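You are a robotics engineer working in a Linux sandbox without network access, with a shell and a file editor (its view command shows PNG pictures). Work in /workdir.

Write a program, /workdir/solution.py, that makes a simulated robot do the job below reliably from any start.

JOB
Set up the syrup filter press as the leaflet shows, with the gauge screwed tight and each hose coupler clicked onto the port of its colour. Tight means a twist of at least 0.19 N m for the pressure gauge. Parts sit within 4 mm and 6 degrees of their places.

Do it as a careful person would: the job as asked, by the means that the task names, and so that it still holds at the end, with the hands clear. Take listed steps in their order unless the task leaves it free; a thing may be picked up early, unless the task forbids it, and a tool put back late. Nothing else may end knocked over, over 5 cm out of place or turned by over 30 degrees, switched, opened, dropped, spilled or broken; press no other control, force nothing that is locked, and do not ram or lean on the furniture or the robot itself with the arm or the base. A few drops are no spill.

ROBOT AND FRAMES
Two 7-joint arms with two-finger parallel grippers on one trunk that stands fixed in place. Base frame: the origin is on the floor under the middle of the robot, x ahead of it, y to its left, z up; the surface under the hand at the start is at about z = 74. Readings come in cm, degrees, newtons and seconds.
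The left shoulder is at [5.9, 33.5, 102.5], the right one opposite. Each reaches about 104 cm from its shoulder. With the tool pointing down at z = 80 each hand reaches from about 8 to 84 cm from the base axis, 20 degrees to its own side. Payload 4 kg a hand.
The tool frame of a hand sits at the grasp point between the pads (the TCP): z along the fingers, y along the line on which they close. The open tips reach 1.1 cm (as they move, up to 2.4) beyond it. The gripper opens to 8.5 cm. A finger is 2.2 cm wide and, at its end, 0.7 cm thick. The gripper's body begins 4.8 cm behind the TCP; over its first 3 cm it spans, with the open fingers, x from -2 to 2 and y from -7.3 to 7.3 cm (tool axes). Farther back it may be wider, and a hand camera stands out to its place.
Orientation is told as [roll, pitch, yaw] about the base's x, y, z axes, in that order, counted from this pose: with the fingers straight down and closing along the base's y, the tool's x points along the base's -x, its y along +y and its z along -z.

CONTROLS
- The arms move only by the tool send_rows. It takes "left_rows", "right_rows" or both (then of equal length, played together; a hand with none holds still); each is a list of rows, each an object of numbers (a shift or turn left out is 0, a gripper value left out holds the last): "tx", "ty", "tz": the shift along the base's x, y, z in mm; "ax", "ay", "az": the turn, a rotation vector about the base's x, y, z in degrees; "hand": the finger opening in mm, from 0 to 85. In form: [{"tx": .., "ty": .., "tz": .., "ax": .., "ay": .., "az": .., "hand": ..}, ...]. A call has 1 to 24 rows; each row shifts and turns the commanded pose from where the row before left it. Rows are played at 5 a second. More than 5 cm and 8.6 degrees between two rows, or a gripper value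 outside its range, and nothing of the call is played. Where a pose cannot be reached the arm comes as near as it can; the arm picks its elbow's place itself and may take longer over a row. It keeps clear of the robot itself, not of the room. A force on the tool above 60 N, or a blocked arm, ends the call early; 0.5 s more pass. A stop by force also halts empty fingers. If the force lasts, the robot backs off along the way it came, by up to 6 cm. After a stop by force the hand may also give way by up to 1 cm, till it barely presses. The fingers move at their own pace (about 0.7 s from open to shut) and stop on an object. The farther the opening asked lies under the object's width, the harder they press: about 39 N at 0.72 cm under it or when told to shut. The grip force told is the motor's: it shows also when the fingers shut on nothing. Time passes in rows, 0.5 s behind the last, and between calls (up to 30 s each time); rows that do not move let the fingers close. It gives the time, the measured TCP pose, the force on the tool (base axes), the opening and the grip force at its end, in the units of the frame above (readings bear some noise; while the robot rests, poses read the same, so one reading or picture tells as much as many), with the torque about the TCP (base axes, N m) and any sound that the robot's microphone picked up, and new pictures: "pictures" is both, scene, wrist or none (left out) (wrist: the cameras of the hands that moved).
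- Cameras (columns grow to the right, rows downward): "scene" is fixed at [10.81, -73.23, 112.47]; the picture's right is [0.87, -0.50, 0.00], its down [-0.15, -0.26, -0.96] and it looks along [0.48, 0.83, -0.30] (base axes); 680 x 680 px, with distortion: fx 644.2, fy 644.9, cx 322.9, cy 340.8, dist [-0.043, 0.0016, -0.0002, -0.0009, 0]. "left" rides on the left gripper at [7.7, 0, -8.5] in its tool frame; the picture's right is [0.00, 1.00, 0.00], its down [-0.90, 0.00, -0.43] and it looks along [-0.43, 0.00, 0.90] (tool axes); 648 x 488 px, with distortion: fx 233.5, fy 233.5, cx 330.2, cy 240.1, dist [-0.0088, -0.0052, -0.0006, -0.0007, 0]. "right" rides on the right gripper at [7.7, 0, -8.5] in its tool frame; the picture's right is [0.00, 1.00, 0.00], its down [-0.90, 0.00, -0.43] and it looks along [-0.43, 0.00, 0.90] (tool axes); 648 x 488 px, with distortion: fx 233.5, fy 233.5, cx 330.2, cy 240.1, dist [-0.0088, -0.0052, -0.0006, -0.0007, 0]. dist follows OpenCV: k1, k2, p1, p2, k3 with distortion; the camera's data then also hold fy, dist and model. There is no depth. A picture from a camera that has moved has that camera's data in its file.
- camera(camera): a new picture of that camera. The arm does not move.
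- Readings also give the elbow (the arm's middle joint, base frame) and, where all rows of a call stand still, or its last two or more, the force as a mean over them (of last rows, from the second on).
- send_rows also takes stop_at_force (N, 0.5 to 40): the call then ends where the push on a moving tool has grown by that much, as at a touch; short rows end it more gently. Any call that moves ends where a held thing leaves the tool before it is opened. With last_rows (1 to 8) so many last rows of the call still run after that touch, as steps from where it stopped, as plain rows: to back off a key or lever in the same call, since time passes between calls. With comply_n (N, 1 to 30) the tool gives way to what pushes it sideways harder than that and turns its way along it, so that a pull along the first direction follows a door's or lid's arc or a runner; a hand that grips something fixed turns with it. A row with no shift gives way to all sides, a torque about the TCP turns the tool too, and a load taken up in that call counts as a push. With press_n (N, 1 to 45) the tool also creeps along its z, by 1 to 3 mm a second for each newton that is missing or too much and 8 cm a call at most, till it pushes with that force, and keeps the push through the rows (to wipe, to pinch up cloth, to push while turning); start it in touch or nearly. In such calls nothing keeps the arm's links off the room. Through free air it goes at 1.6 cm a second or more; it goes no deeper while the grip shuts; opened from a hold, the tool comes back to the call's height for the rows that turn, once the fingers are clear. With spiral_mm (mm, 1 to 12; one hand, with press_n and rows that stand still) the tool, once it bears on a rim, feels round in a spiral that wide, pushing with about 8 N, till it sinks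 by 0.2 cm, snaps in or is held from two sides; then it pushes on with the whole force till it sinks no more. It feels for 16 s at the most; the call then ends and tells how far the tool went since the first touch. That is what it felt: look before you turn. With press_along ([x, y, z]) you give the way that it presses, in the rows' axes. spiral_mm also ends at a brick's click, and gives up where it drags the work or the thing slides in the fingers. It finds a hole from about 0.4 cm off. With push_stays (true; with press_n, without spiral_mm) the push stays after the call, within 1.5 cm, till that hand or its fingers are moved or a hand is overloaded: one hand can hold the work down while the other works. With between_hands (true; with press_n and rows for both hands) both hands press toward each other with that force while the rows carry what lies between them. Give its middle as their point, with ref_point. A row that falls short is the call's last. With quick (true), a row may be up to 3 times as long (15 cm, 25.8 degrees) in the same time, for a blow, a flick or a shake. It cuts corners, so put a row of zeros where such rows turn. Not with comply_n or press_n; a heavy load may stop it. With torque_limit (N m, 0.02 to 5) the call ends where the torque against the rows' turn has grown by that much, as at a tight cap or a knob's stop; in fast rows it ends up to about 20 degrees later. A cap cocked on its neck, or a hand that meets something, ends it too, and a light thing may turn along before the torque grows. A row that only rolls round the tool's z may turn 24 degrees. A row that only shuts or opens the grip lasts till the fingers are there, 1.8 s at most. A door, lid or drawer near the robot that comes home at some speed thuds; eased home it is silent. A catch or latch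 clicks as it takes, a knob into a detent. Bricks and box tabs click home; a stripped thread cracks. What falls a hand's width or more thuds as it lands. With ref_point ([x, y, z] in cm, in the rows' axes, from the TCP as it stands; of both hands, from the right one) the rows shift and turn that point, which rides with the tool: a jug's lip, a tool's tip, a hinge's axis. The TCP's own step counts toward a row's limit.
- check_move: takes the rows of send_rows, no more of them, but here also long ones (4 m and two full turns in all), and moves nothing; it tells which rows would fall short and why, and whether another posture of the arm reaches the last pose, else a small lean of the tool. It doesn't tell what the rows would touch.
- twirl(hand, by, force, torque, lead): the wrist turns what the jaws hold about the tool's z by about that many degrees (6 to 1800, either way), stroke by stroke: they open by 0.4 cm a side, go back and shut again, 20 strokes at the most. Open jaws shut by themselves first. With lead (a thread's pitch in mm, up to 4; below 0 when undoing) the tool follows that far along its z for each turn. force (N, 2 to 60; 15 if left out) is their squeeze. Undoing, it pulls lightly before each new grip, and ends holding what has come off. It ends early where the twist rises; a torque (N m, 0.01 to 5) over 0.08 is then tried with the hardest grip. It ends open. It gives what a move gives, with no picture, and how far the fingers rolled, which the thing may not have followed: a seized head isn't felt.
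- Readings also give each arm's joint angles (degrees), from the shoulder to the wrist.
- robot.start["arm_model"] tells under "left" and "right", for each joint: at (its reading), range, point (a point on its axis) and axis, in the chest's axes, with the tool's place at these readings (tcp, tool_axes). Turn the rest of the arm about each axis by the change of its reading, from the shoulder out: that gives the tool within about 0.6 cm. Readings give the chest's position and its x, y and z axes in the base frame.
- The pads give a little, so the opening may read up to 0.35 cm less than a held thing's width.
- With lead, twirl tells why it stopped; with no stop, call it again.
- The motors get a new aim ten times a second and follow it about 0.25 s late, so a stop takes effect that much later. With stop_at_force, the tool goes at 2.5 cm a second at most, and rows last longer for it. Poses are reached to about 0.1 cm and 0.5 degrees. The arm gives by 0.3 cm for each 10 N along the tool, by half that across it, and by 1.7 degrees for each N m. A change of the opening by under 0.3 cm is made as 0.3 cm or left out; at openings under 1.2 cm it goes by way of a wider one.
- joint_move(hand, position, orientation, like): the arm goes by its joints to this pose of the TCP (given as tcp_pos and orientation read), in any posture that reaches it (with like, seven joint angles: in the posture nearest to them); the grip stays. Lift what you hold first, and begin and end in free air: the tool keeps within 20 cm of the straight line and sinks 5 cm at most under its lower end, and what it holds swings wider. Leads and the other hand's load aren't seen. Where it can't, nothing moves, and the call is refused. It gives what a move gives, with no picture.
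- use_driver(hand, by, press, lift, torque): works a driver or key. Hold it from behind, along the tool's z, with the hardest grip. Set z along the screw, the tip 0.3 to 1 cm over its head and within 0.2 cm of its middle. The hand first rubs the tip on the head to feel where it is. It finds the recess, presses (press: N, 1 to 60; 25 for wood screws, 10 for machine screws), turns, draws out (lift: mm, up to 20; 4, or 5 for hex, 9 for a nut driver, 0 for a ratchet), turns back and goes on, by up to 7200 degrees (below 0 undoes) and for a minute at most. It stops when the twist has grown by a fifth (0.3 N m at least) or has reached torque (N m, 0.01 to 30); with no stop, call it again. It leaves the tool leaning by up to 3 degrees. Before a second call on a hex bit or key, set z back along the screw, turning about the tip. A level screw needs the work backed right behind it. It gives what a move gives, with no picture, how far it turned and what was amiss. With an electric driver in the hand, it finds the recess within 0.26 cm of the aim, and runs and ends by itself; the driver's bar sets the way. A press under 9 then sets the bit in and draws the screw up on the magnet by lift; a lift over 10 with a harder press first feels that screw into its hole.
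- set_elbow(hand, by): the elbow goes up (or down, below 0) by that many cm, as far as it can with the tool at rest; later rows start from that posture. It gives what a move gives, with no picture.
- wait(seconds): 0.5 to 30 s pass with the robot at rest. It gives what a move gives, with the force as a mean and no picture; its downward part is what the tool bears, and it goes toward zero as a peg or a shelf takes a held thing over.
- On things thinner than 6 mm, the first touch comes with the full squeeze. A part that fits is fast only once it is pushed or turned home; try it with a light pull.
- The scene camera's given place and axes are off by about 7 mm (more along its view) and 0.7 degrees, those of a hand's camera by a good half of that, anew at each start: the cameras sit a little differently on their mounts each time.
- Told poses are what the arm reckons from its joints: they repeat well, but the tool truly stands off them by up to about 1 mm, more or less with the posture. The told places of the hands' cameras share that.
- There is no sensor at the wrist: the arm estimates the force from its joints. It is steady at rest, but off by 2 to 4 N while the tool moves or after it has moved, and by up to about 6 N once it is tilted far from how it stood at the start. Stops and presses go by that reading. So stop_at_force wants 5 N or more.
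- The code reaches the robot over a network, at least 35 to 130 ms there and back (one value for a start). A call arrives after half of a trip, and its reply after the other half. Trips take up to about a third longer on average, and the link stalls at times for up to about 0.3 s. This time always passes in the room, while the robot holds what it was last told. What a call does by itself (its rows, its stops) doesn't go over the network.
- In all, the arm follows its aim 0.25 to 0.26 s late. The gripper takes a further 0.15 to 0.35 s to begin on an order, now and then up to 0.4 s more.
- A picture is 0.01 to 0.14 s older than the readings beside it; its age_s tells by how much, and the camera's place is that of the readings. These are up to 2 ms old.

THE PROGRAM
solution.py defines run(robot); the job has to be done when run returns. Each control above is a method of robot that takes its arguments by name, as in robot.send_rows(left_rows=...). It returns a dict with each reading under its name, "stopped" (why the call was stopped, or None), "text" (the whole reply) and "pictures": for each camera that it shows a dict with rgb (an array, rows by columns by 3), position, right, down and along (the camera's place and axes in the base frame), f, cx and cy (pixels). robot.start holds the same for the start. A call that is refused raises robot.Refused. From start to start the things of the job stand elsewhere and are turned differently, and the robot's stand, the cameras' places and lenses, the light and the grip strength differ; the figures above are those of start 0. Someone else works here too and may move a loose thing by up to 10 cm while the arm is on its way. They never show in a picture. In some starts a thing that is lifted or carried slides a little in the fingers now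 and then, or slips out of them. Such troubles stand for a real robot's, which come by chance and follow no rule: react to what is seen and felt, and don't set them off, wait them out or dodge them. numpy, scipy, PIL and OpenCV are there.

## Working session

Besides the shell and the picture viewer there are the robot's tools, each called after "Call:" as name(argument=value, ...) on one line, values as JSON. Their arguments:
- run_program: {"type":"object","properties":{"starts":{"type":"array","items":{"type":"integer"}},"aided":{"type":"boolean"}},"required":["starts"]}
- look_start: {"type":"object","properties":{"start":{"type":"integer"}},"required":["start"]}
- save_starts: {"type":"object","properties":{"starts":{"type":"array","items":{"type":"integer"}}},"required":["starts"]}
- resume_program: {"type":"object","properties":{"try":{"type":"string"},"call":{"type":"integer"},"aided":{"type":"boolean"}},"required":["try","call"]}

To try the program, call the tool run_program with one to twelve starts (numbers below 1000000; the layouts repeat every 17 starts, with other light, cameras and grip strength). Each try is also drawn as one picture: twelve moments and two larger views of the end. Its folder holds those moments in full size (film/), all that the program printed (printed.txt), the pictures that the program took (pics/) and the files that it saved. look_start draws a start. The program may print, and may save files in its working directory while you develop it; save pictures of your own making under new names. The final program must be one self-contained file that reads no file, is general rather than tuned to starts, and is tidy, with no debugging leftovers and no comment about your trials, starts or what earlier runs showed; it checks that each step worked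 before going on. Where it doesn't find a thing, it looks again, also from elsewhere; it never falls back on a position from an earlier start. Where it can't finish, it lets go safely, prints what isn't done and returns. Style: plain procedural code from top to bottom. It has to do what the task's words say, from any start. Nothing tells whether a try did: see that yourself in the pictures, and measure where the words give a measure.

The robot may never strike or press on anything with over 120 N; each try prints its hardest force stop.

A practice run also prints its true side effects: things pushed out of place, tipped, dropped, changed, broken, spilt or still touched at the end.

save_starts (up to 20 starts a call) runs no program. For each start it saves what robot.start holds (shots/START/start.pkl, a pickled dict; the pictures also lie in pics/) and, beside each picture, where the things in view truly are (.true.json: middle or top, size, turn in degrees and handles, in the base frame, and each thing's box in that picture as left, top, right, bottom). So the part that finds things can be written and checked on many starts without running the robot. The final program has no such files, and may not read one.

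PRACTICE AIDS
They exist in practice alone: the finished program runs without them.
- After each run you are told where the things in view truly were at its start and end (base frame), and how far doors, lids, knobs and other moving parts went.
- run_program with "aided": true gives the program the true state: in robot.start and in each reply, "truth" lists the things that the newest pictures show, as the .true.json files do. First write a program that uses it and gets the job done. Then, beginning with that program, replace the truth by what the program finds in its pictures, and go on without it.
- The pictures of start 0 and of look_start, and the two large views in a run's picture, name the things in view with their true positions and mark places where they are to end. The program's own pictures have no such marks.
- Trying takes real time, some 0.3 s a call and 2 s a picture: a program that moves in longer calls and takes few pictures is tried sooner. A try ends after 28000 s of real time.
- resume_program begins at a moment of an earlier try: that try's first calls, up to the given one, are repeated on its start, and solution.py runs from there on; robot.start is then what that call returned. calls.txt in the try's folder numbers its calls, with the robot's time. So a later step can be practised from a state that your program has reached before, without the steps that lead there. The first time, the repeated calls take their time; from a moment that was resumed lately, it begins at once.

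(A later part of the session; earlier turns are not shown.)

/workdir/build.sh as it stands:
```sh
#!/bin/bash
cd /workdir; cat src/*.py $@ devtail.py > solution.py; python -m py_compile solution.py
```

```bash
cd /workdir && cat src/b_wsearch.py; cat t_locate.py
```

```text
# ---------------------------------------------------------------- finding a part that has fallen

def outward(world, points):
    return unit(np.stack([distance(world, points + step) - distance(world, points - step)
                          for step in 0.01 * np.eye(3)], 1))


def creases(kind):
    """Short pieces of a part's edges, and of the lines on its drums that can become its silhouette.

    Each row has a point, the piece as a vector, the outward normal, how far the surface
    bends there, and whether it shows from the front too.
    """
    lines = box_edges(kind, 1.2)
    normals = outward(gather([thing(kind, np.eye(4))]), lines[:, :3]) if len(lines) else []
    rows = [np.r_[line[:3], 1.1 * line[3:], normal, 1, True] for line, normal in zip(lines, normals)]
    for solid, angle in product(solids(kind)[solids(kind)[:, 6] > 0], range(0, 360, 20)):
        (out, around, _), middle, half = frame(yaw=angle)[:3, :3].T, solid[:3], solid[3:6]
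        for end in (-1, 1):
            rows += [np.r_[middle + half * (out + end * UP), 0.35 * half * around, unit(out + end * UP), 1, solid[7] == SHARP],
                     np.r_[middle + half * (out + end * UP / 2), half * UP, out, 0.176, False]]
    return np.array(rows)


@lru_cache(None)
def patches(kind):
    """A part's surface as small patches by colour, and its edges; normals are as long as a patch is large."""
    whole, corners = gather([thing(kind, np.eye(4))]), skin(solids(kind), 30)
    low, high = corners.min(0) - 1, corners.max(0) + 1
    cloud = np.random.default_rng(0).uniform(low, high, (200000, 3))
    shell = cloud[abs(distance(whole, cloud) - 0.02) < 0.02]
    points = shell[:200]
    normals = outward(whole, points) * np.prod(high - low) * len(shell) / len(cloud) / 0.04 / len(points)
    lower, upper, border = (("brass", "steel", 1.3) if kind == "gauge" else
                            (COLOUR[kind], "brass", 2.42 if kind in COUPLERS else np.inf))
    rim = skin(solids(kind), 30 if kind in THICK else 1.5)
    colours = np.where(points[:, 2] < border, lower, upper)
    return Record(faces={str(colour): (points[colours == colour], normals[colours == colour]) for colour in set(colours)},
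                  edges=np.split(creases(kind), [3, 6, 9, 10], axis=1),
                  middle=points.mean(0), hull=np.vstack([(points - 0.5 * unit(normals))[:15], rim[ConvexHull(rim).vertices]]))


def prepare(view):
    """Notes for each pixel which known thing it should show, and how far off that is."""
    camera, (rows, columns) = camera_pose(view), view.rgb.shape[:2]
    grid = np.stack(np.meshgrid(np.arange(1, columns + 1, 3), np.arange(1, rows + 1, 3), [1]), -1)[:, :, 0]
    rays = apply(camera, grid.reshape(-1, 3) @ inv(view.lens).T)
    x, y, deep, wide = cv2.boundingRect(S.ground)
    table = Record(pose=np.eye(4), solids=np.array([box((x, x + deep), (y, y + wide), (0, S.table))]))
    depths = [first_hit(gather([item]), camera[:3, 3], rays) for item in (*S.things, view.gripper, table)]
    depths = np.reshape([np.full(len(rays), 300.0), *depths], (-1, *grid.shape[:2]))
    view.label, view.depth = (image.repeat(3, 0).repeat(3, 1)[:rows, :columns]
                              for image in (depths.argmin(0), depths.min(0)))
    view.depth[[0, -1]] = view.depth[:, [0, -1]] = 0
    view.news = {}


def news_map(view, colour):
    """How much each pixel speaks for something of a colour in front of what it should show."""
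    if colour not in view.news:
        match, labels = colour_map(view, colour), view.label.ravel()
        usual = np.clip(np.bincount(labels, match.ravel()) / (np.bincount(labels) + 1), 0.1, 0.8)[view.label]
        view.news[colour] = np.log((0.15 + 0.7 * match) / (match * usual + (1 - match) * (1 - usual)))
    return view.news[colour]


def sighted(view, poses, points):
    """The pixels of a part's points at each of its poses, and which of them no known thing hides."""
    matrices = (projection(view) @ poses).astype(np.float32)
    rays = matrices[:, :, :3] @ points.T.astype(np.float32) + matrices[:, :, 3:]
    depth = np.maximum(rays[:, 2], 1)
    column, row = rays[:, 0] / depth, rays[:, 1] / depth
    pixel = tuple((line + 0.5).clip(0, size - 1).astype(np.int32) for line, size in zip((row, column), view.depth.shape))
    return column + 1j * row, pixel, depth < view.depth[pixel] + 0.3


def pose_scores(kind, poses, views, blur):
    """How well each pose of a part explains the colours and edges that the known things do not."""
    shape, scores = patches(kind), np.zeros(len(poses))
    for view in views:
        eye = (inv(poses) @ camera_pose(view)[:, 3])[:, :3]
        away = (projection(view) @ poses @ np.r_[shape.middle, 1])[:, 2].clip(0)

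        def facing(points, normals):
            return (eye @ normals.T - (points * normals).sum(1)) / norm(eye - shape.middle, axis=1)[:, None]

        for colour, (points, normals) in shape.faces.items():
            _, pixel, seen = sighted(view, poses, points)
            scores += (news_map(view, colour)[pixel] * seen * np.maximum(facing(points, normals), 0)).sum(1)
        points, pieces, normals, bend, sharp = shape.edges
        at, pixel, seen = sighted(view, poses, points)
        along = sighted(view, poses, points + pieces)[0] - at + 1e-6
        front, flanks = facing(points, normals), abs(facing(points, bend * np.cross(unit(pieces), normals)))
        seen &= (front > -flanks) & ((front < flanks) | (sharp.T > 0))
        found = -(edge_map(view, blur)[pixel] * along.conj() / along).real
        scores += 2 * ((found - 0.1) * seen * abs(along)).sum(1) * away / view.lens[0, 0]
    gap, leeway = room_for(surroundings(), poses, shape.hull), (1 + blur) * (0.2 if kind in THICK else 0.1)
    return scores - abs(scores) * (0.8 * ramp(-gap, leeway, 2 * leeway + 0.2) + 0.3 * ramp(gap, leeway, leeway + 1.5))


def likely_places(kind, views, count):
    """Places over the table where the views agree on an unexplained patch of a part's colour."""
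    size, step = (2.5, 1.5) if kind in THICK else (1.0, 1.0)
    lines = span(32, step), span(72, step), np.arange(1, 20, step)
    grid = S.stand.pose[:3, 3] + np.stack(np.meshgrid(*lines, indexing="ij"), -1).reshape(-1, 3)
    votes = 0
    for view in views:
        _, pixel, seen = sighted(view, np.eye(4)[None], grid)
        votes += seen * np.max([news_map(view, colour)[pixel] for colour in patches(kind).faces
                                if colour != "brass" or kind == "gauge"], 0)
    votes = ndimage.gaussian_filter(np.maximum(votes, 0).reshape(*map(len, lines)) ** 2, size / step)
    before_robot = grid[:, 0] > S.shoulder["left"][0] + 11
    peaks = np.flatnonzero(((votes == ndimage.maximum_filter(votes, 5)) & (votes > 0)).ravel() & before_robot)
    merit = votes.ravel()[peaks] / (1 + np.maximum(off_table(grid[peaks]) / 8, 0) ** 2)
    return grid[peaks[np.argsort(-merit)[:count]]]


def about(middle, steps):
    """Poses from rows of a shift and a turn, in radians, about a point."""
    poses = np.tile(np.eye(4), (len(steps), 1, 1))
    poses[:, :3, :3] = Rotation.from_rotvec(steps[:, 3:]).as_matrix()
    poses[:, :3, 3] = middle - poses[:, :3, :3] @ middle + steps[:, :3]
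    return poses


def climb(kind, poses, views, count, length, blur, rounds):
    """Improves the best few of some poses by random steps that start about so long and grow shorter."""
    random, shape = np.random.default_rng(0), patches(kind)
    poses = poses[np.argsort(-pose_scores(kind, poses, views, blur))[:count]]
    scale = np.repeat([1, 1 / norm(shape.hull - shape.middle, axis=1).mean()], 3)
    for size in np.geomspace(length, length / 3, rounds):
        steps = random.normal(size=(len(poses), 8, 6)) * scale * size
        steps = np.hstack([steps, -steps])
        trials = poses.repeat(16, 0) @ about(shape.middle, steps.reshape(-1, 6))
        best = np.argsort(-pose_scores(kind, trials, views, blur).reshape(-1, 16))[:, :4, None]
        poses = poses @ about(shape.middle, (0.55, 0.35, 0.2, 0.1) @ np.take_along_axis(steps, best, 1))
    return poses[np.argsort(-pose_scores(kind, poses, views, blur))]


def locate(part, views, refuted=()):
    """The likeliest pose of a part that may lie anyhow and anywhere, but hardly at a refuted place."""
    kind, random, middle = part.kind, np.random.default_rng(len(refuted)), patches(part.kind).middle
    size = 1.0 if kind in THICK else 0.35
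    for view in views:
        prepare(view)
    groups = [part.source[None], part.pose[None]]
    spins = about(middle, np.outer(np.radians(range(0, 360, 30)), (0, 0, 0, 1, 0, 0)))
    for place in likely_places(kind, views, 4 if kind in THICK else 6):
        steps = random.normal(size=(2000, 6)) * 2.5 * size
        steps[:, 3:] = Rotation.from_quat(random.normal(size=(len(steps), 4))).as_rotvec()
        steps[::4, 3:] *= 0.1
        poses = shifted(part.source, place - apply(part.source, middle)) @ about(middle, steps)
        poses = climb(kind, poses, views, int(100 * size), 2 * size, 3.0, 6)
        groups.append(climb(kind, np.vstack(poses[:12, None] @ spins), views, int(60 * size), 1.5 * size, 3.0, 8))
    fits = [thing(kind, pose) for poses in groups for pose in climb(kind, poses, views, 16, 0.7 * size, 1.5, 10)[:3]]
    supports = surroundings(*[t for t in S.things if t.kind == "leaflet"])
    for fit in fits:
        refine([fit], views, (0.4, 0.4, 0.4, 4, 4, 4), (3, 2, 1.5), fit.pose @ frame(middle))
        afloat = room_for(supports, shifted(fit.pose, -0.8 * UP)[None], skin(fit.solids, 0.5))[0]
        apart = room_for(supports, fit.pose[None], fit.solids[:2, :3])[0] > 0
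        shares = np.sort([pose_scores(kind, fit.pose[None], [view], 0.5)[0] for view in views])
        fit.place, fit.score = apply(fit.pose, middle), edge_share(fit, views)[0] * ramp(afloat, 1.0, -0.2) * apart
        fit.likeness = (shares[:-1].sum() + shares[-2]) / 4 ** sum(norm(fit.place - place) < 2.5 for place in refuted)
    S.fits = fits  # DEV
    return max(fits, key=lambda fit: fit.likeness * fit.score ** 2)
import off
from off import *
C=pickle.load(open('tmp/drops.pkl','rb')); ims=[]; found={}
N=int(sys.argv[1]); pick=[int(a) for a in sys.argv[2:]]
for i,c in enumerate(C):
    if (pick and i not in pick) or (not pick and c['true'] and c['true']['centre'][2]<70): continue
    V=case_views(c); t0=time.process_time()
    if norm(V[0].told[:3,3]-V[1].told[:3,3])<10: del V[1]
    V=V[:N]; p=thing(c['kind'],c['pose']); p.source=c['source']
    f=locate(p,V); T=c['true']; found[i]=f.pose
    seeds=likely_places(p.kind,V,6)
    print(i,c['kind'],*(['err',norm(middle_of(f)-T['centre']).round(2),'tilt',lean(f.pose).round(),T['tilt'],'seed',norm(seeds-T['centre'],axis=1).argmin(),norm(seeds-T['centre'],axis=1).min().round(1)] if T and len(seeds) else [middle_of(f),lean(f.pose).round()]),'score',pose_scores(f.kind,f.pose[None],V,0.5).round(),'edge',edge_share(f,V).round(2),'t',round(time.process_time()-t0),flush=True)
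    if pick:
        for g in sorted(S.fits,key=lambda f:-f.likeness*f.score**2)[:6]: print('      ',middle_of(g).round(1),lean(g.pose).round(),round(g.likeness),g.score.round(2))
    im=draw(V[1],[f],scale=1 if f.kind in THICK else 3,crop=(middle_of(f),100)).copy(); cv2.putText(im,f"{i}",(4,16),0,0.55,(255,0,255),2); ims.append(im)
sheet(ims,'tmp/s.png',7)
if not pick: pickle.dump(found,open('tmp/found.pkl','wb'))
```

```bash
cd /workdir && cat src/c_arm.py
```

```text
# ---------------------------------------------------------------- reach and clearance

UPPER_ARM, FOREARM, WRIST_TO_TCP = 42.1, 31.5, 31.0


def tool_pose(hand, reply=None):
    reply = reply or S.reply
    roll, pitch, yaw = reply[hand + "_orientation"]
    return frame(reply[hand + "_tcp_pos"], yaw, pitch, roll) @ FINGERS_DOWN


def posture(hand, tools):
    """Joint angles, elbow and wrist for tool poses, with the elbow up."""
    along = tools[..., :3, 2]
    wrist = tools[..., :3, 3] - WRIST_TO_TCP * along
    line = wrist - S.shoulder[hand]
    stretch = norm(line, axis=-1)
    out = unit(line * [1, 1, 0])
    inner = (UPPER_ARM ** 2 + stretch ** 2 - FOREARM ** 2) / (2 * UPPER_ARM * stretch)
    slope = np.arccos(line[..., 2] / stretch) - np.arccos(np.clip(inner, -1, 1))
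    upper = np.sin(slope)[..., None] * out + np.cos(slope)[..., None] * UP
    elbow = S.shoulder[hand] + UPPER_ARM * upper
    fore, hinge = unit(wrist - elbow), np.cross(UP, out)
    knuckle = unit(np.cross(fore, along))

    def angle(first, second, axis):
        return np.arctan2((np.cross(first, second) * axis).sum(-1), (first * second).sum(-1))

    joints = [-SIDE[hand] * np.arctan2(out[..., 1], out[..., 0]), slope, 0 * slope,
              angle(upper, fore, hinge), SIDE[hand] * angle(hinge, knuckle, fore),
              angle(fore, along, knuckle), SIDE[hand] * angle(knuckle, -tools[..., :3, 1], along)]
    return Record(joints=np.degrees(np.stack(joints, -1)), elbow=elbow, wrist=wrist, stretch=stretch)


def strain(hand, tools):
    """0 where the arm is at ease in a pose, 1 at the most that it is asked to do."""
    arm = posture(hand, tools)
    q = np.moveaxis(arm.joints, -1, 0)
    limits = [(arm.stretch, 66, 72.2), (arm.stretch, 36, 28), (abs(q[0]), 75, 110),
              (abs(q[4]), 90, 135), (q[5], 35, 16), (q[5], 100, 111), (abs(q[6]), 125, 155),
              (norm((arm.wrist - S.shoulder[hand])[..., :2], axis=-1), 24, 17), (arm.wrist[..., 0], 20, 10)]
    return np.maximum(np.max([(value - easy) / (most - easy) for value, easy, most in limits], 0), 0)


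def skin(shape, step):
    """Points all over the surface of some solids."""
    points = []
    for solid in shape:
        lines = [np.linspace(-1, 1, int(np.ceil(2 * half / step)) + 1) for half in solid[3:6]]
        grid = np.array(list(product(*lines)))
        grid = grid[abs(grid).max(1) == 1]
        if solid[6]:
            grid[:, :2] = unit(grid[:, :2]) * abs(grid[:, :2]).max(1, keepdims=True)
        points.append(solid[:3] + grid * solid[3:6])
    return np.vstack(points)


@lru_cache(None)
def hand_points(opening):
    """Points of the hand in the tool frame, and the room that each one needs."""
    groups = [(skin(finger_solids(opening), 1.1), 0.1), (skin(link_solids(opening), 1.9), 0.25),
              (skin(palm_solids(), 2.0), 0.7),
              (np.outer([-23, -25, -27], UP), 5.2), (np.outer([-29, -31], UP), 7.0)]
    return (np.vstack([points for points, _ in groups]),
            np.concatenate([np.full(len(points), room) for points, room in groups]))


def surroundings(*left_out, added=()):
    table = Record(pose=frame((60, 0, S.table)), solids=np.array([box(70, 150, (-20, 0))]))
    return gather([*others(*left_out), *added, table])


def room_for(world, poses, points, room=0.0):
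    """The least spare room of some points that ride along, at each pose."""
    placed = points @ poses[:, :3, :3].transpose(0, 2, 1) + poses[:, None, :3, 3]
    gaps = distance(world, placed.reshape(-1, 3), np.max(room) + 3.0)
    return (gaps.reshape(len(poses), -1) - room).min(1)


def clearance(hand, tools, opening, world):
    """The spare room of the hand and forearm at each tool pose."""
    tools = np.asarray(tools)
    points, room = hand_points(round(opening, 1))
    spare = [room_for(world, tools, points[part], room[part]) for part in (room < 1, room >= 1)]
    arm = posture(hand, tools)
    forearm = np.linspace(arm.wrist, arm.elbow, 8)
    spare.append(distance(world, forearm.reshape(-1, 3), 11.0).reshape(8, -1).min(0) - 8)
    return np.min(spare, 0)


def gap_to_other_arm(hand, tools):
    arm, other = posture(hand, tools), tool_pose(OTHER[hand])
    joints = [other[:3, 3], backed(other, WRIST_TO_TCP)[:3, 3], np.array(S.reply[OTHER[hand] + "_elbow"]),
              S.shoulder[OTHER[hand]]]
    theirs = np.vstack([np.linspace(a, b, 8) for a, b in zip(joints, joints[1:])])
    mine = np.concatenate([np.linspace(tools[:, :3, 3], arm.wrist, 6), np.linspace(arm.wrist, arm.elbow, 5)])
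    return norm(mine[:, :, None] - theirs, axis=-1).min((0, 2))


# ---------------------------------------------------------------- ways through free air

SWERVES = -13, -10, -6, 0, 6, 10, 13, 22  # how far a way may bend back toward the robot


def to_numbers(pose):
    """A pose as its place, the tilt of its z from the vertical, and a turn about that z."""
    tilt = unit(np.cross(UP, pose[:3, 2])) * lean(pose)
    level = turned(pose, -tilt, pose[:3, 3])
    return np.r_[pose[:3, 3], tilt[:2], heading(level[:3, 0])]


def to_poses(numbers):
    tilt = Rotation.from_rotvec(np.c_[numbers[:, 3:5], np.zeros(len(numbers))], degrees=True)
    poses = np.tile(np.eye(4), (len(numbers), 1, 1))
    poses[:, :3, :3] = (tilt * Rotation.from_rotvec(np.outer(numbers[:, 5], UP), degrees=True)).as_matrix()
    poses[:, :3, 3] = numbers[:, :3]
    return poses


def row_counts(corners):
    legs = np.diff(corners, axis=-2)
    return np.maximum(norm(legs[..., :3], axis=-1) / 2.2, norm(legs[..., 3:], axis=-1) / 7)


def detours(start, goal, rider):
    """The corners of ways that go up, back, forth or upright between two tool poses.

    The rider is a frame fixed to the tool whose tilt and turn change evenly on the way.
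    """
    first, last = to_numbers(start @ rider), to_numbers(goal @ rider)
    turn, top, ways = wrap(last[5] - first[5]), max(first[2], last[2]), {}
    heights = [0, top, top + 3] + [S.table + h for h in (22, 28, 34, 40) if S.table + h > top + 4]
    for whole, height, back_one, back_two, upright, midway in product(
            (turn, turn - np.copysign(360, turn)), heights, SWERVES, SWERVES, (0, 1), (0, 0.5)):
        corners = first + np.outer((0, 0, midway, 1, 1), np.r_[last[:5] - first[:5], whole])
        corners[1:4, 2] = np.maximum(corners[1:4, 2], height)
        corners[1:4, 0] -= (0 if midway else back_one, back_one, back_two)
        corners[1:4, 3:5] *= 1 - upright
        ways[corners.round().tobytes()] = corners
    return np.array(list(ways.values()))


def paths(start, goal, riders, measure):
    """Yields rows of tool poses from start to goal: plain detours by some measure, then ones with scattered corners."""
    random = np.random.default_rng(0)
    for scatter, rider in product((0, 2), riders):
        ways = detours(start, goal, rider)
        nudges = random.normal(size=(len(ways), 2, 6)) * random.uniform(0, scatter, (len(ways), 1, 1))
        ways[:, 1:4] += nudges[:, [0, 0, 1]] * (3, 6, 2, 15, 15, 18)
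        for corners in ways[np.argsort(measure(ways))]:
            legs = [np.linspace(a, b, int(np.ceil(count)) + 1)[1:]
                    for a, b, count in zip(corners, corners[1:], row_counts(corners))]
            yield to_poses(np.vstack([corners[:1], *legs])) @ inv(rider)


def off_table(places):
    """How far places lie outside of all the things that were seen to rest on the table."""
    return -np.array([cv2.pointPolygonTest(S.ground, place[:2], True) for place in places])


def length_of(ways):
    return row_counts(ways).sum(1) + 0.05 * abs(np.diff(ways[..., 0])).sum(1)


def hazard_of(ways):
    """Sums up, over each way, how far a load would fall and how likely it would bounce off the table."""
    places = np.linspace(ways[:, :-1, :3], ways[:, 1:, :3], 5)[1::2]
    height, outside = np.maximum(places[..., 2] - S.table, 3), off_table(places.reshape(-1, 3)).reshape(places.shape[:3])
    return ((height / 100 + np.exp(2 * np.minimum(outside - 3, 0) / height)) * row_counts(ways)).sum((0, 2))


def is_smooth(hand, tools):
    """Whether no joint jumps on a path, and the wrist stays bent enough not to flip over."""
    joints = posture(hand, tools).joints
    bend = joints[:, 5]
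    return abs(np.diff(joints, axis=0)).max(initial=0) <= 30 and bend.min() >= min(28, bend[0], bend[-1]) - 3


def routes(hand, start, goal, opening, load=None):
    """Yields tool paths within reach that keep the hand and its load clear of all things.

    The shortest come first, but with a load those that keep it low and well over the table.
    """
    world, riders, ends = surroundings(load), [FINGERS_DOWN], np.array([start, goal])
    cargo = np.zeros((1, 3))
    if load is not None:
        held = inv(start) @ load.pose
        cargo = apply(held, skin(load.solids, 1.2))
        if lean(load.pose) < 25 and lean(goal @ held) < 25:
            riders.insert(0, shifted(held, -held[:3, 3]))
    tests = [lambda tools: room_for(world, tools, cargo, 0.3), lambda tools: clearance(hand, tools, opening, world),
             lambda tools: gap_to_other_arm(hand, tools) - 17]
    room_at_ends, most = [test(ends) - 0.15 for test in tests], max(1.1, strain(hand, ends).max() + 0.05)

    def is_clear(tools):
        away = norm(tools[:, None, :3, 3] - ends[:, :3, 3], axis=2)
        return all((test(tools) >= np.minimum((room + 0.15 * away).min(1), 1.5)).all()
                   for test, room in zip(tests, room_at_ends))

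    for tools in paths(start, goal, riders, length_of if load is None else hazard_of):
        if strain(hand, tools).max() <= most and is_smooth(hand, tools) and is_clear(tools[::4]) and is_clear(tools):
            yield tools


# ---------------------------------------------------------------- moving

CLICKED, SLIPPED, BUMPED = "snap", "left the tool", "bumped"
HIGH = 39.0  # a height over the table that is clear of all things


def call(name, **arguments):
    """Gives the robot an order, and notes what was heard or felt meanwhile; a refusal counts as a stop."""
    try:
        S.reply = getattr(S.robot, name)(**arguments)
    except S.robot.Refused as refusal:
        print('NOTE refused', refusal)  # DEV
        S.reply = {**S.reply, "heard": None, "stopped": str(refusal)}
    told = f"{S.reply.get('heard')} {S.reply['stopped']}"
    S.events.update(event for event in (CLICKED, SLIPPED) if event in told)
    return S.reply


def opening_of(hand):
    return S.reply[hand + "_grip_width"]


def force_on(hand):
    return np.array(S.reply[hand + "_ft_force"])


def rows_through(start, poses, step=4.5, turn_step=8.0):
    rows = []
    for pose in poses:
        shift, turn = difference(start, pose)
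        count = int(np.ceil(max(norm(shift) / step, norm(turn) / turn_step, 1)))
        values = np.r_[shift * 10, turn] / count
        rows += [dict(zip(("tx", "ty", "tz", "ax", "ay", "az"), values.tolist())) for _ in range(count)]
        start = pose
    return rows


def move(hand, poses, step=4.5, **options):
    """Takes the tool through some poses; tells whether it got to the last one."""
    rows = rows_through(S.aim[hand], poses, step) + [{}]
    for part in np.array_split(rows, int(np.ceil(len(rows) / 24))):
        if call("send_rows", **{hand + "_rows": list(part)}, **options)["stopped"]:
            break
    shift, turn = difference(poses[-1], tool_pose(hand))
    if S.reply["stopped"] or norm(shift) > 0.6 or norm(turn) > 3:
        S.aim[hand] = tool_pose(hand)
        return norm(shift) < 0.15 and norm(turn) < 1
    S.aim[hand] = poses[-1]
    return True


def take_up_drift(hand):
    """Draws the pose that is held to be commanded toward the measured one; for use in free air."""
    shift, turn = difference(S.aim[hand], tool_pose(hand))
    S.aim[hand] = shifted(turned(S.aim[hand], 0.5 * turn, S.aim[hand][:3, 3]), 0.7 * shift)


def set_fingers(hand, opening):
    call("send_rows", **{hand + "_rows": [{"hand": 10.0 * opening}, {}, {}]})


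def falls_short(hand, tools):
    waypoints = tools[np.unique(np.linspace(0, len(tools) - 1, 24).round().astype(int))]
    answer = S.robot.check_move(**{hand + "_rows": rows_through(S.aim[hand], waypoints, 400, 180)})
    return "would fall short" in answer["text"]


def rise_high(hand):
    move(hand, [shifted(S.aim[hand], (-2, 0, max(0, S.table + HIGH - S.aim[hand][2, 3])))])


def swing_to(hand, goal):
    """Goes by the joints into the elbow-up posture; for use high over the table."""
    angles = Rotation.from_matrix((goal @ FINGERS_DOWN)[:3, :3]).as_euler("xyz", degrees=True)
    call("joint_move", hand=hand, position=goal[:3, 3].tolist(), orientation=angles.tolist(),
         like=posture(hand, goal).joints.tolist())
    S.aim[hand] = tool_pose(hand)


def untwist(hand):
    """Takes an arm that has strayed far from the elbow-up posture back into it."""
    joints = S.reply[hand + "_joint angles"]
    if abs(joints[2]) > 40 or joints[5] < 0:
        rise_high(hand)
        swing_to(hand, S.aim[hand])


def follow(hand, tools):
    """Goes along a path in legs, since the elbow sinks as the arm's joints roll and has to be raised again."""
    roll = np.cumsum(abs(np.diff(posture(hand, tools).joints, axis=0)) @ (0.3, 0, 0, 0, 1, 0, 0.4))
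    for leg in np.split(tools, np.flatnonzero(np.diff(roll // 40)) + 1):
        if not move(hand, leg):
            return False
        if posture(hand, leg[-1]).elbow[2] - S.reply[hand + "_elbow"][2] > 0.8:
            call("set_elbow", hand=hand, by=30)
    return True


def travel(hand, goal, opening=None, load=None):
    """Goes to a tool pose through free air, and backs off from a touch; tells whether it got there."""
    if load is None:
        untwist(hand)
    start, narrow = tool_pose(hand), min(opening_of(hand), opening or 8.5)
    held = None if load is None else inv(start) @ load.pose
    for tools in islice(routes(hand, start, goal, narrow, load), 4):
        if falls_short(hand, tools):
            continue
        if narrow < opening_of(hand) - 0.1:
            set_fingers(hand, narrow)
        arrived = follow(hand, tools)
        if arrived and opening and opening > narrow + 0.1:
            set_fingers(hand, opening)
        if S.reply["stopped"] and SLIPPED not in S.reply["stopped"]:
            S.events.add(BUMPED)
            here = norm((tools - S.aim[hand]) * (10, 10, 10, 1), axis=(1, 2)).argmin()
            move(hand, tools[here::-1][:4], 1.0)
        take_up_drift(hand)
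        if load is not None:
            load.pose = tool_pose(hand) @ held
        return arrived
    return False


def look(hand):
    return make_view(hand, {**S.reply, "pictures": S.robot.camera(camera=hand)["pictures"]})
```

```bash
cd /workdir && ./build.sh && time ./py t_locate.py 3
```

```text
0 gauge [62.28 15.7  82.72] 54.0 score [31.] edge [0.41] t 7
1 red coupler [39.02 13.88 74.94] 94.0 score [63.] edge [0.36] t 4
2 end plate [54.05 48.52 80.9 ] 6.0 score [383.] edge [0.68] t 9
3 wedge [ 59.16 -18.14  86.27] 0.0 score [576.] edge [0.77] t 9
4 gauge err 0.07 tilt 177.0 180 seed 0 1.7 score [173.] edge [0.67] t 6
5 red coupler err 0.09 tilt 98.0 90 seed 0 0.9 score [59.] edge [0.4] t 4
6 frame err 0.12 tilt 29.0 29 seed 0 1.2 score [558.] edge [0.68] t 9
7 waffle err 0.25 tilt 89.0 90 seed 0 1.4 score [990.] edge [0.73] t 8
9 red coupler [ 41.56 -23.6   94.06] 31.0 score [-49.] edge [0.1] t 5
10 frame err 0.17 tilt 1.0 0 seed 2 4.2 score [376.] edge [0.64] t 9
11 wedge err 0.53 tilt 0.0 0 seed 0 2.6 score [263.] edge [0.71] t 8
12 gauge err 10.47 tilt 93.0 91 seed 1 0.9 score [50.] edge [0.42] t 6
13 green coupler err 0.13 tilt 97.0 90 seed 0 0.6 score [87.] edge [0.6] t 3
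14 end plate err 0.13 tilt 89.0 90 seed 0 3.3 score [673.] edge [0.63] t 7
15 wedge err 0.08 tilt 74.0 74 seed 0 5.6 score [453.] edge [0.66] t 6
18 wedge err 0.05 tilt 0.0 0 seed 0 3.5 score [476.] edge [0.76] t 4
19 gauge err 0.37 tilt 166.0 152 seed 0 1.8 score [150.] edge [0.58] t 6
21 end plate err 0.04 tilt 0.0 0 seed 0 5.2 score [332.] edge [0.67] t 9
22 wedge err 0.04 tilt 12.0 12 seed 0 2.6 score [348.] edge [0.67] t 8
23 gauge err 0.09 tilt 176.0 180 seed 0 1.3 score [162.] edge [0.7] t 6
24 red coupler err 0.12 tilt 97.0 90 seed 0 1.5 score [84.] edge [0.51] t 4
25 frame err 0.13 tilt 29.0 28 seed 0 5.9 score [445.] edge [0.63] t 9
26 waffle err 0.1 tilt 0.0 0 seed 0 4.3 score [276.] edge [0.72] t 9
27 red coupler err 0.28 tilt 100.0 91 seed 0 1.4 score [43.] edge [0.32] t 6
28 frame err 0.05 tilt 0.0 0 seed 0 4.0 score [375.] edge [0.64] t 10
29 waffle err 0.11 tilt 0.0 0 seed 2 4.2 score [275.] edge [0.74] t 9
30 green coupler err 0.13 tilt 93.0 90 seed 0 1.2 score [77.] edge [0.59] t 3
31 end plate err 0.13 tilt 0.0 0 seed 0 4.3 score [270.] edge [0.67] t 10
32 wedge err 0.15 tilt 124.0 123 seed 0 2.6 score [561.] edge [0.63] t 7
33 gauge err 0.14 tilt 3.0 0 seed 0 1.6 score [185.] edge [0.74] t 6
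34 red coupler err 0.13 tilt 91.0 90 seed 0 0.8 score [54.] edge [0.48] t 3
35 end plate err 0.11 tilt 0.0 0 seed 0 4.4 score [337.] edge [0.68] t 8
36 waffle err 0.19 tilt 54.0 51 seed 0 10.6 score [381.] edge [0.81] t 9
real	2m21.031s
user	3m46.626s
sys	0m5.343s
```

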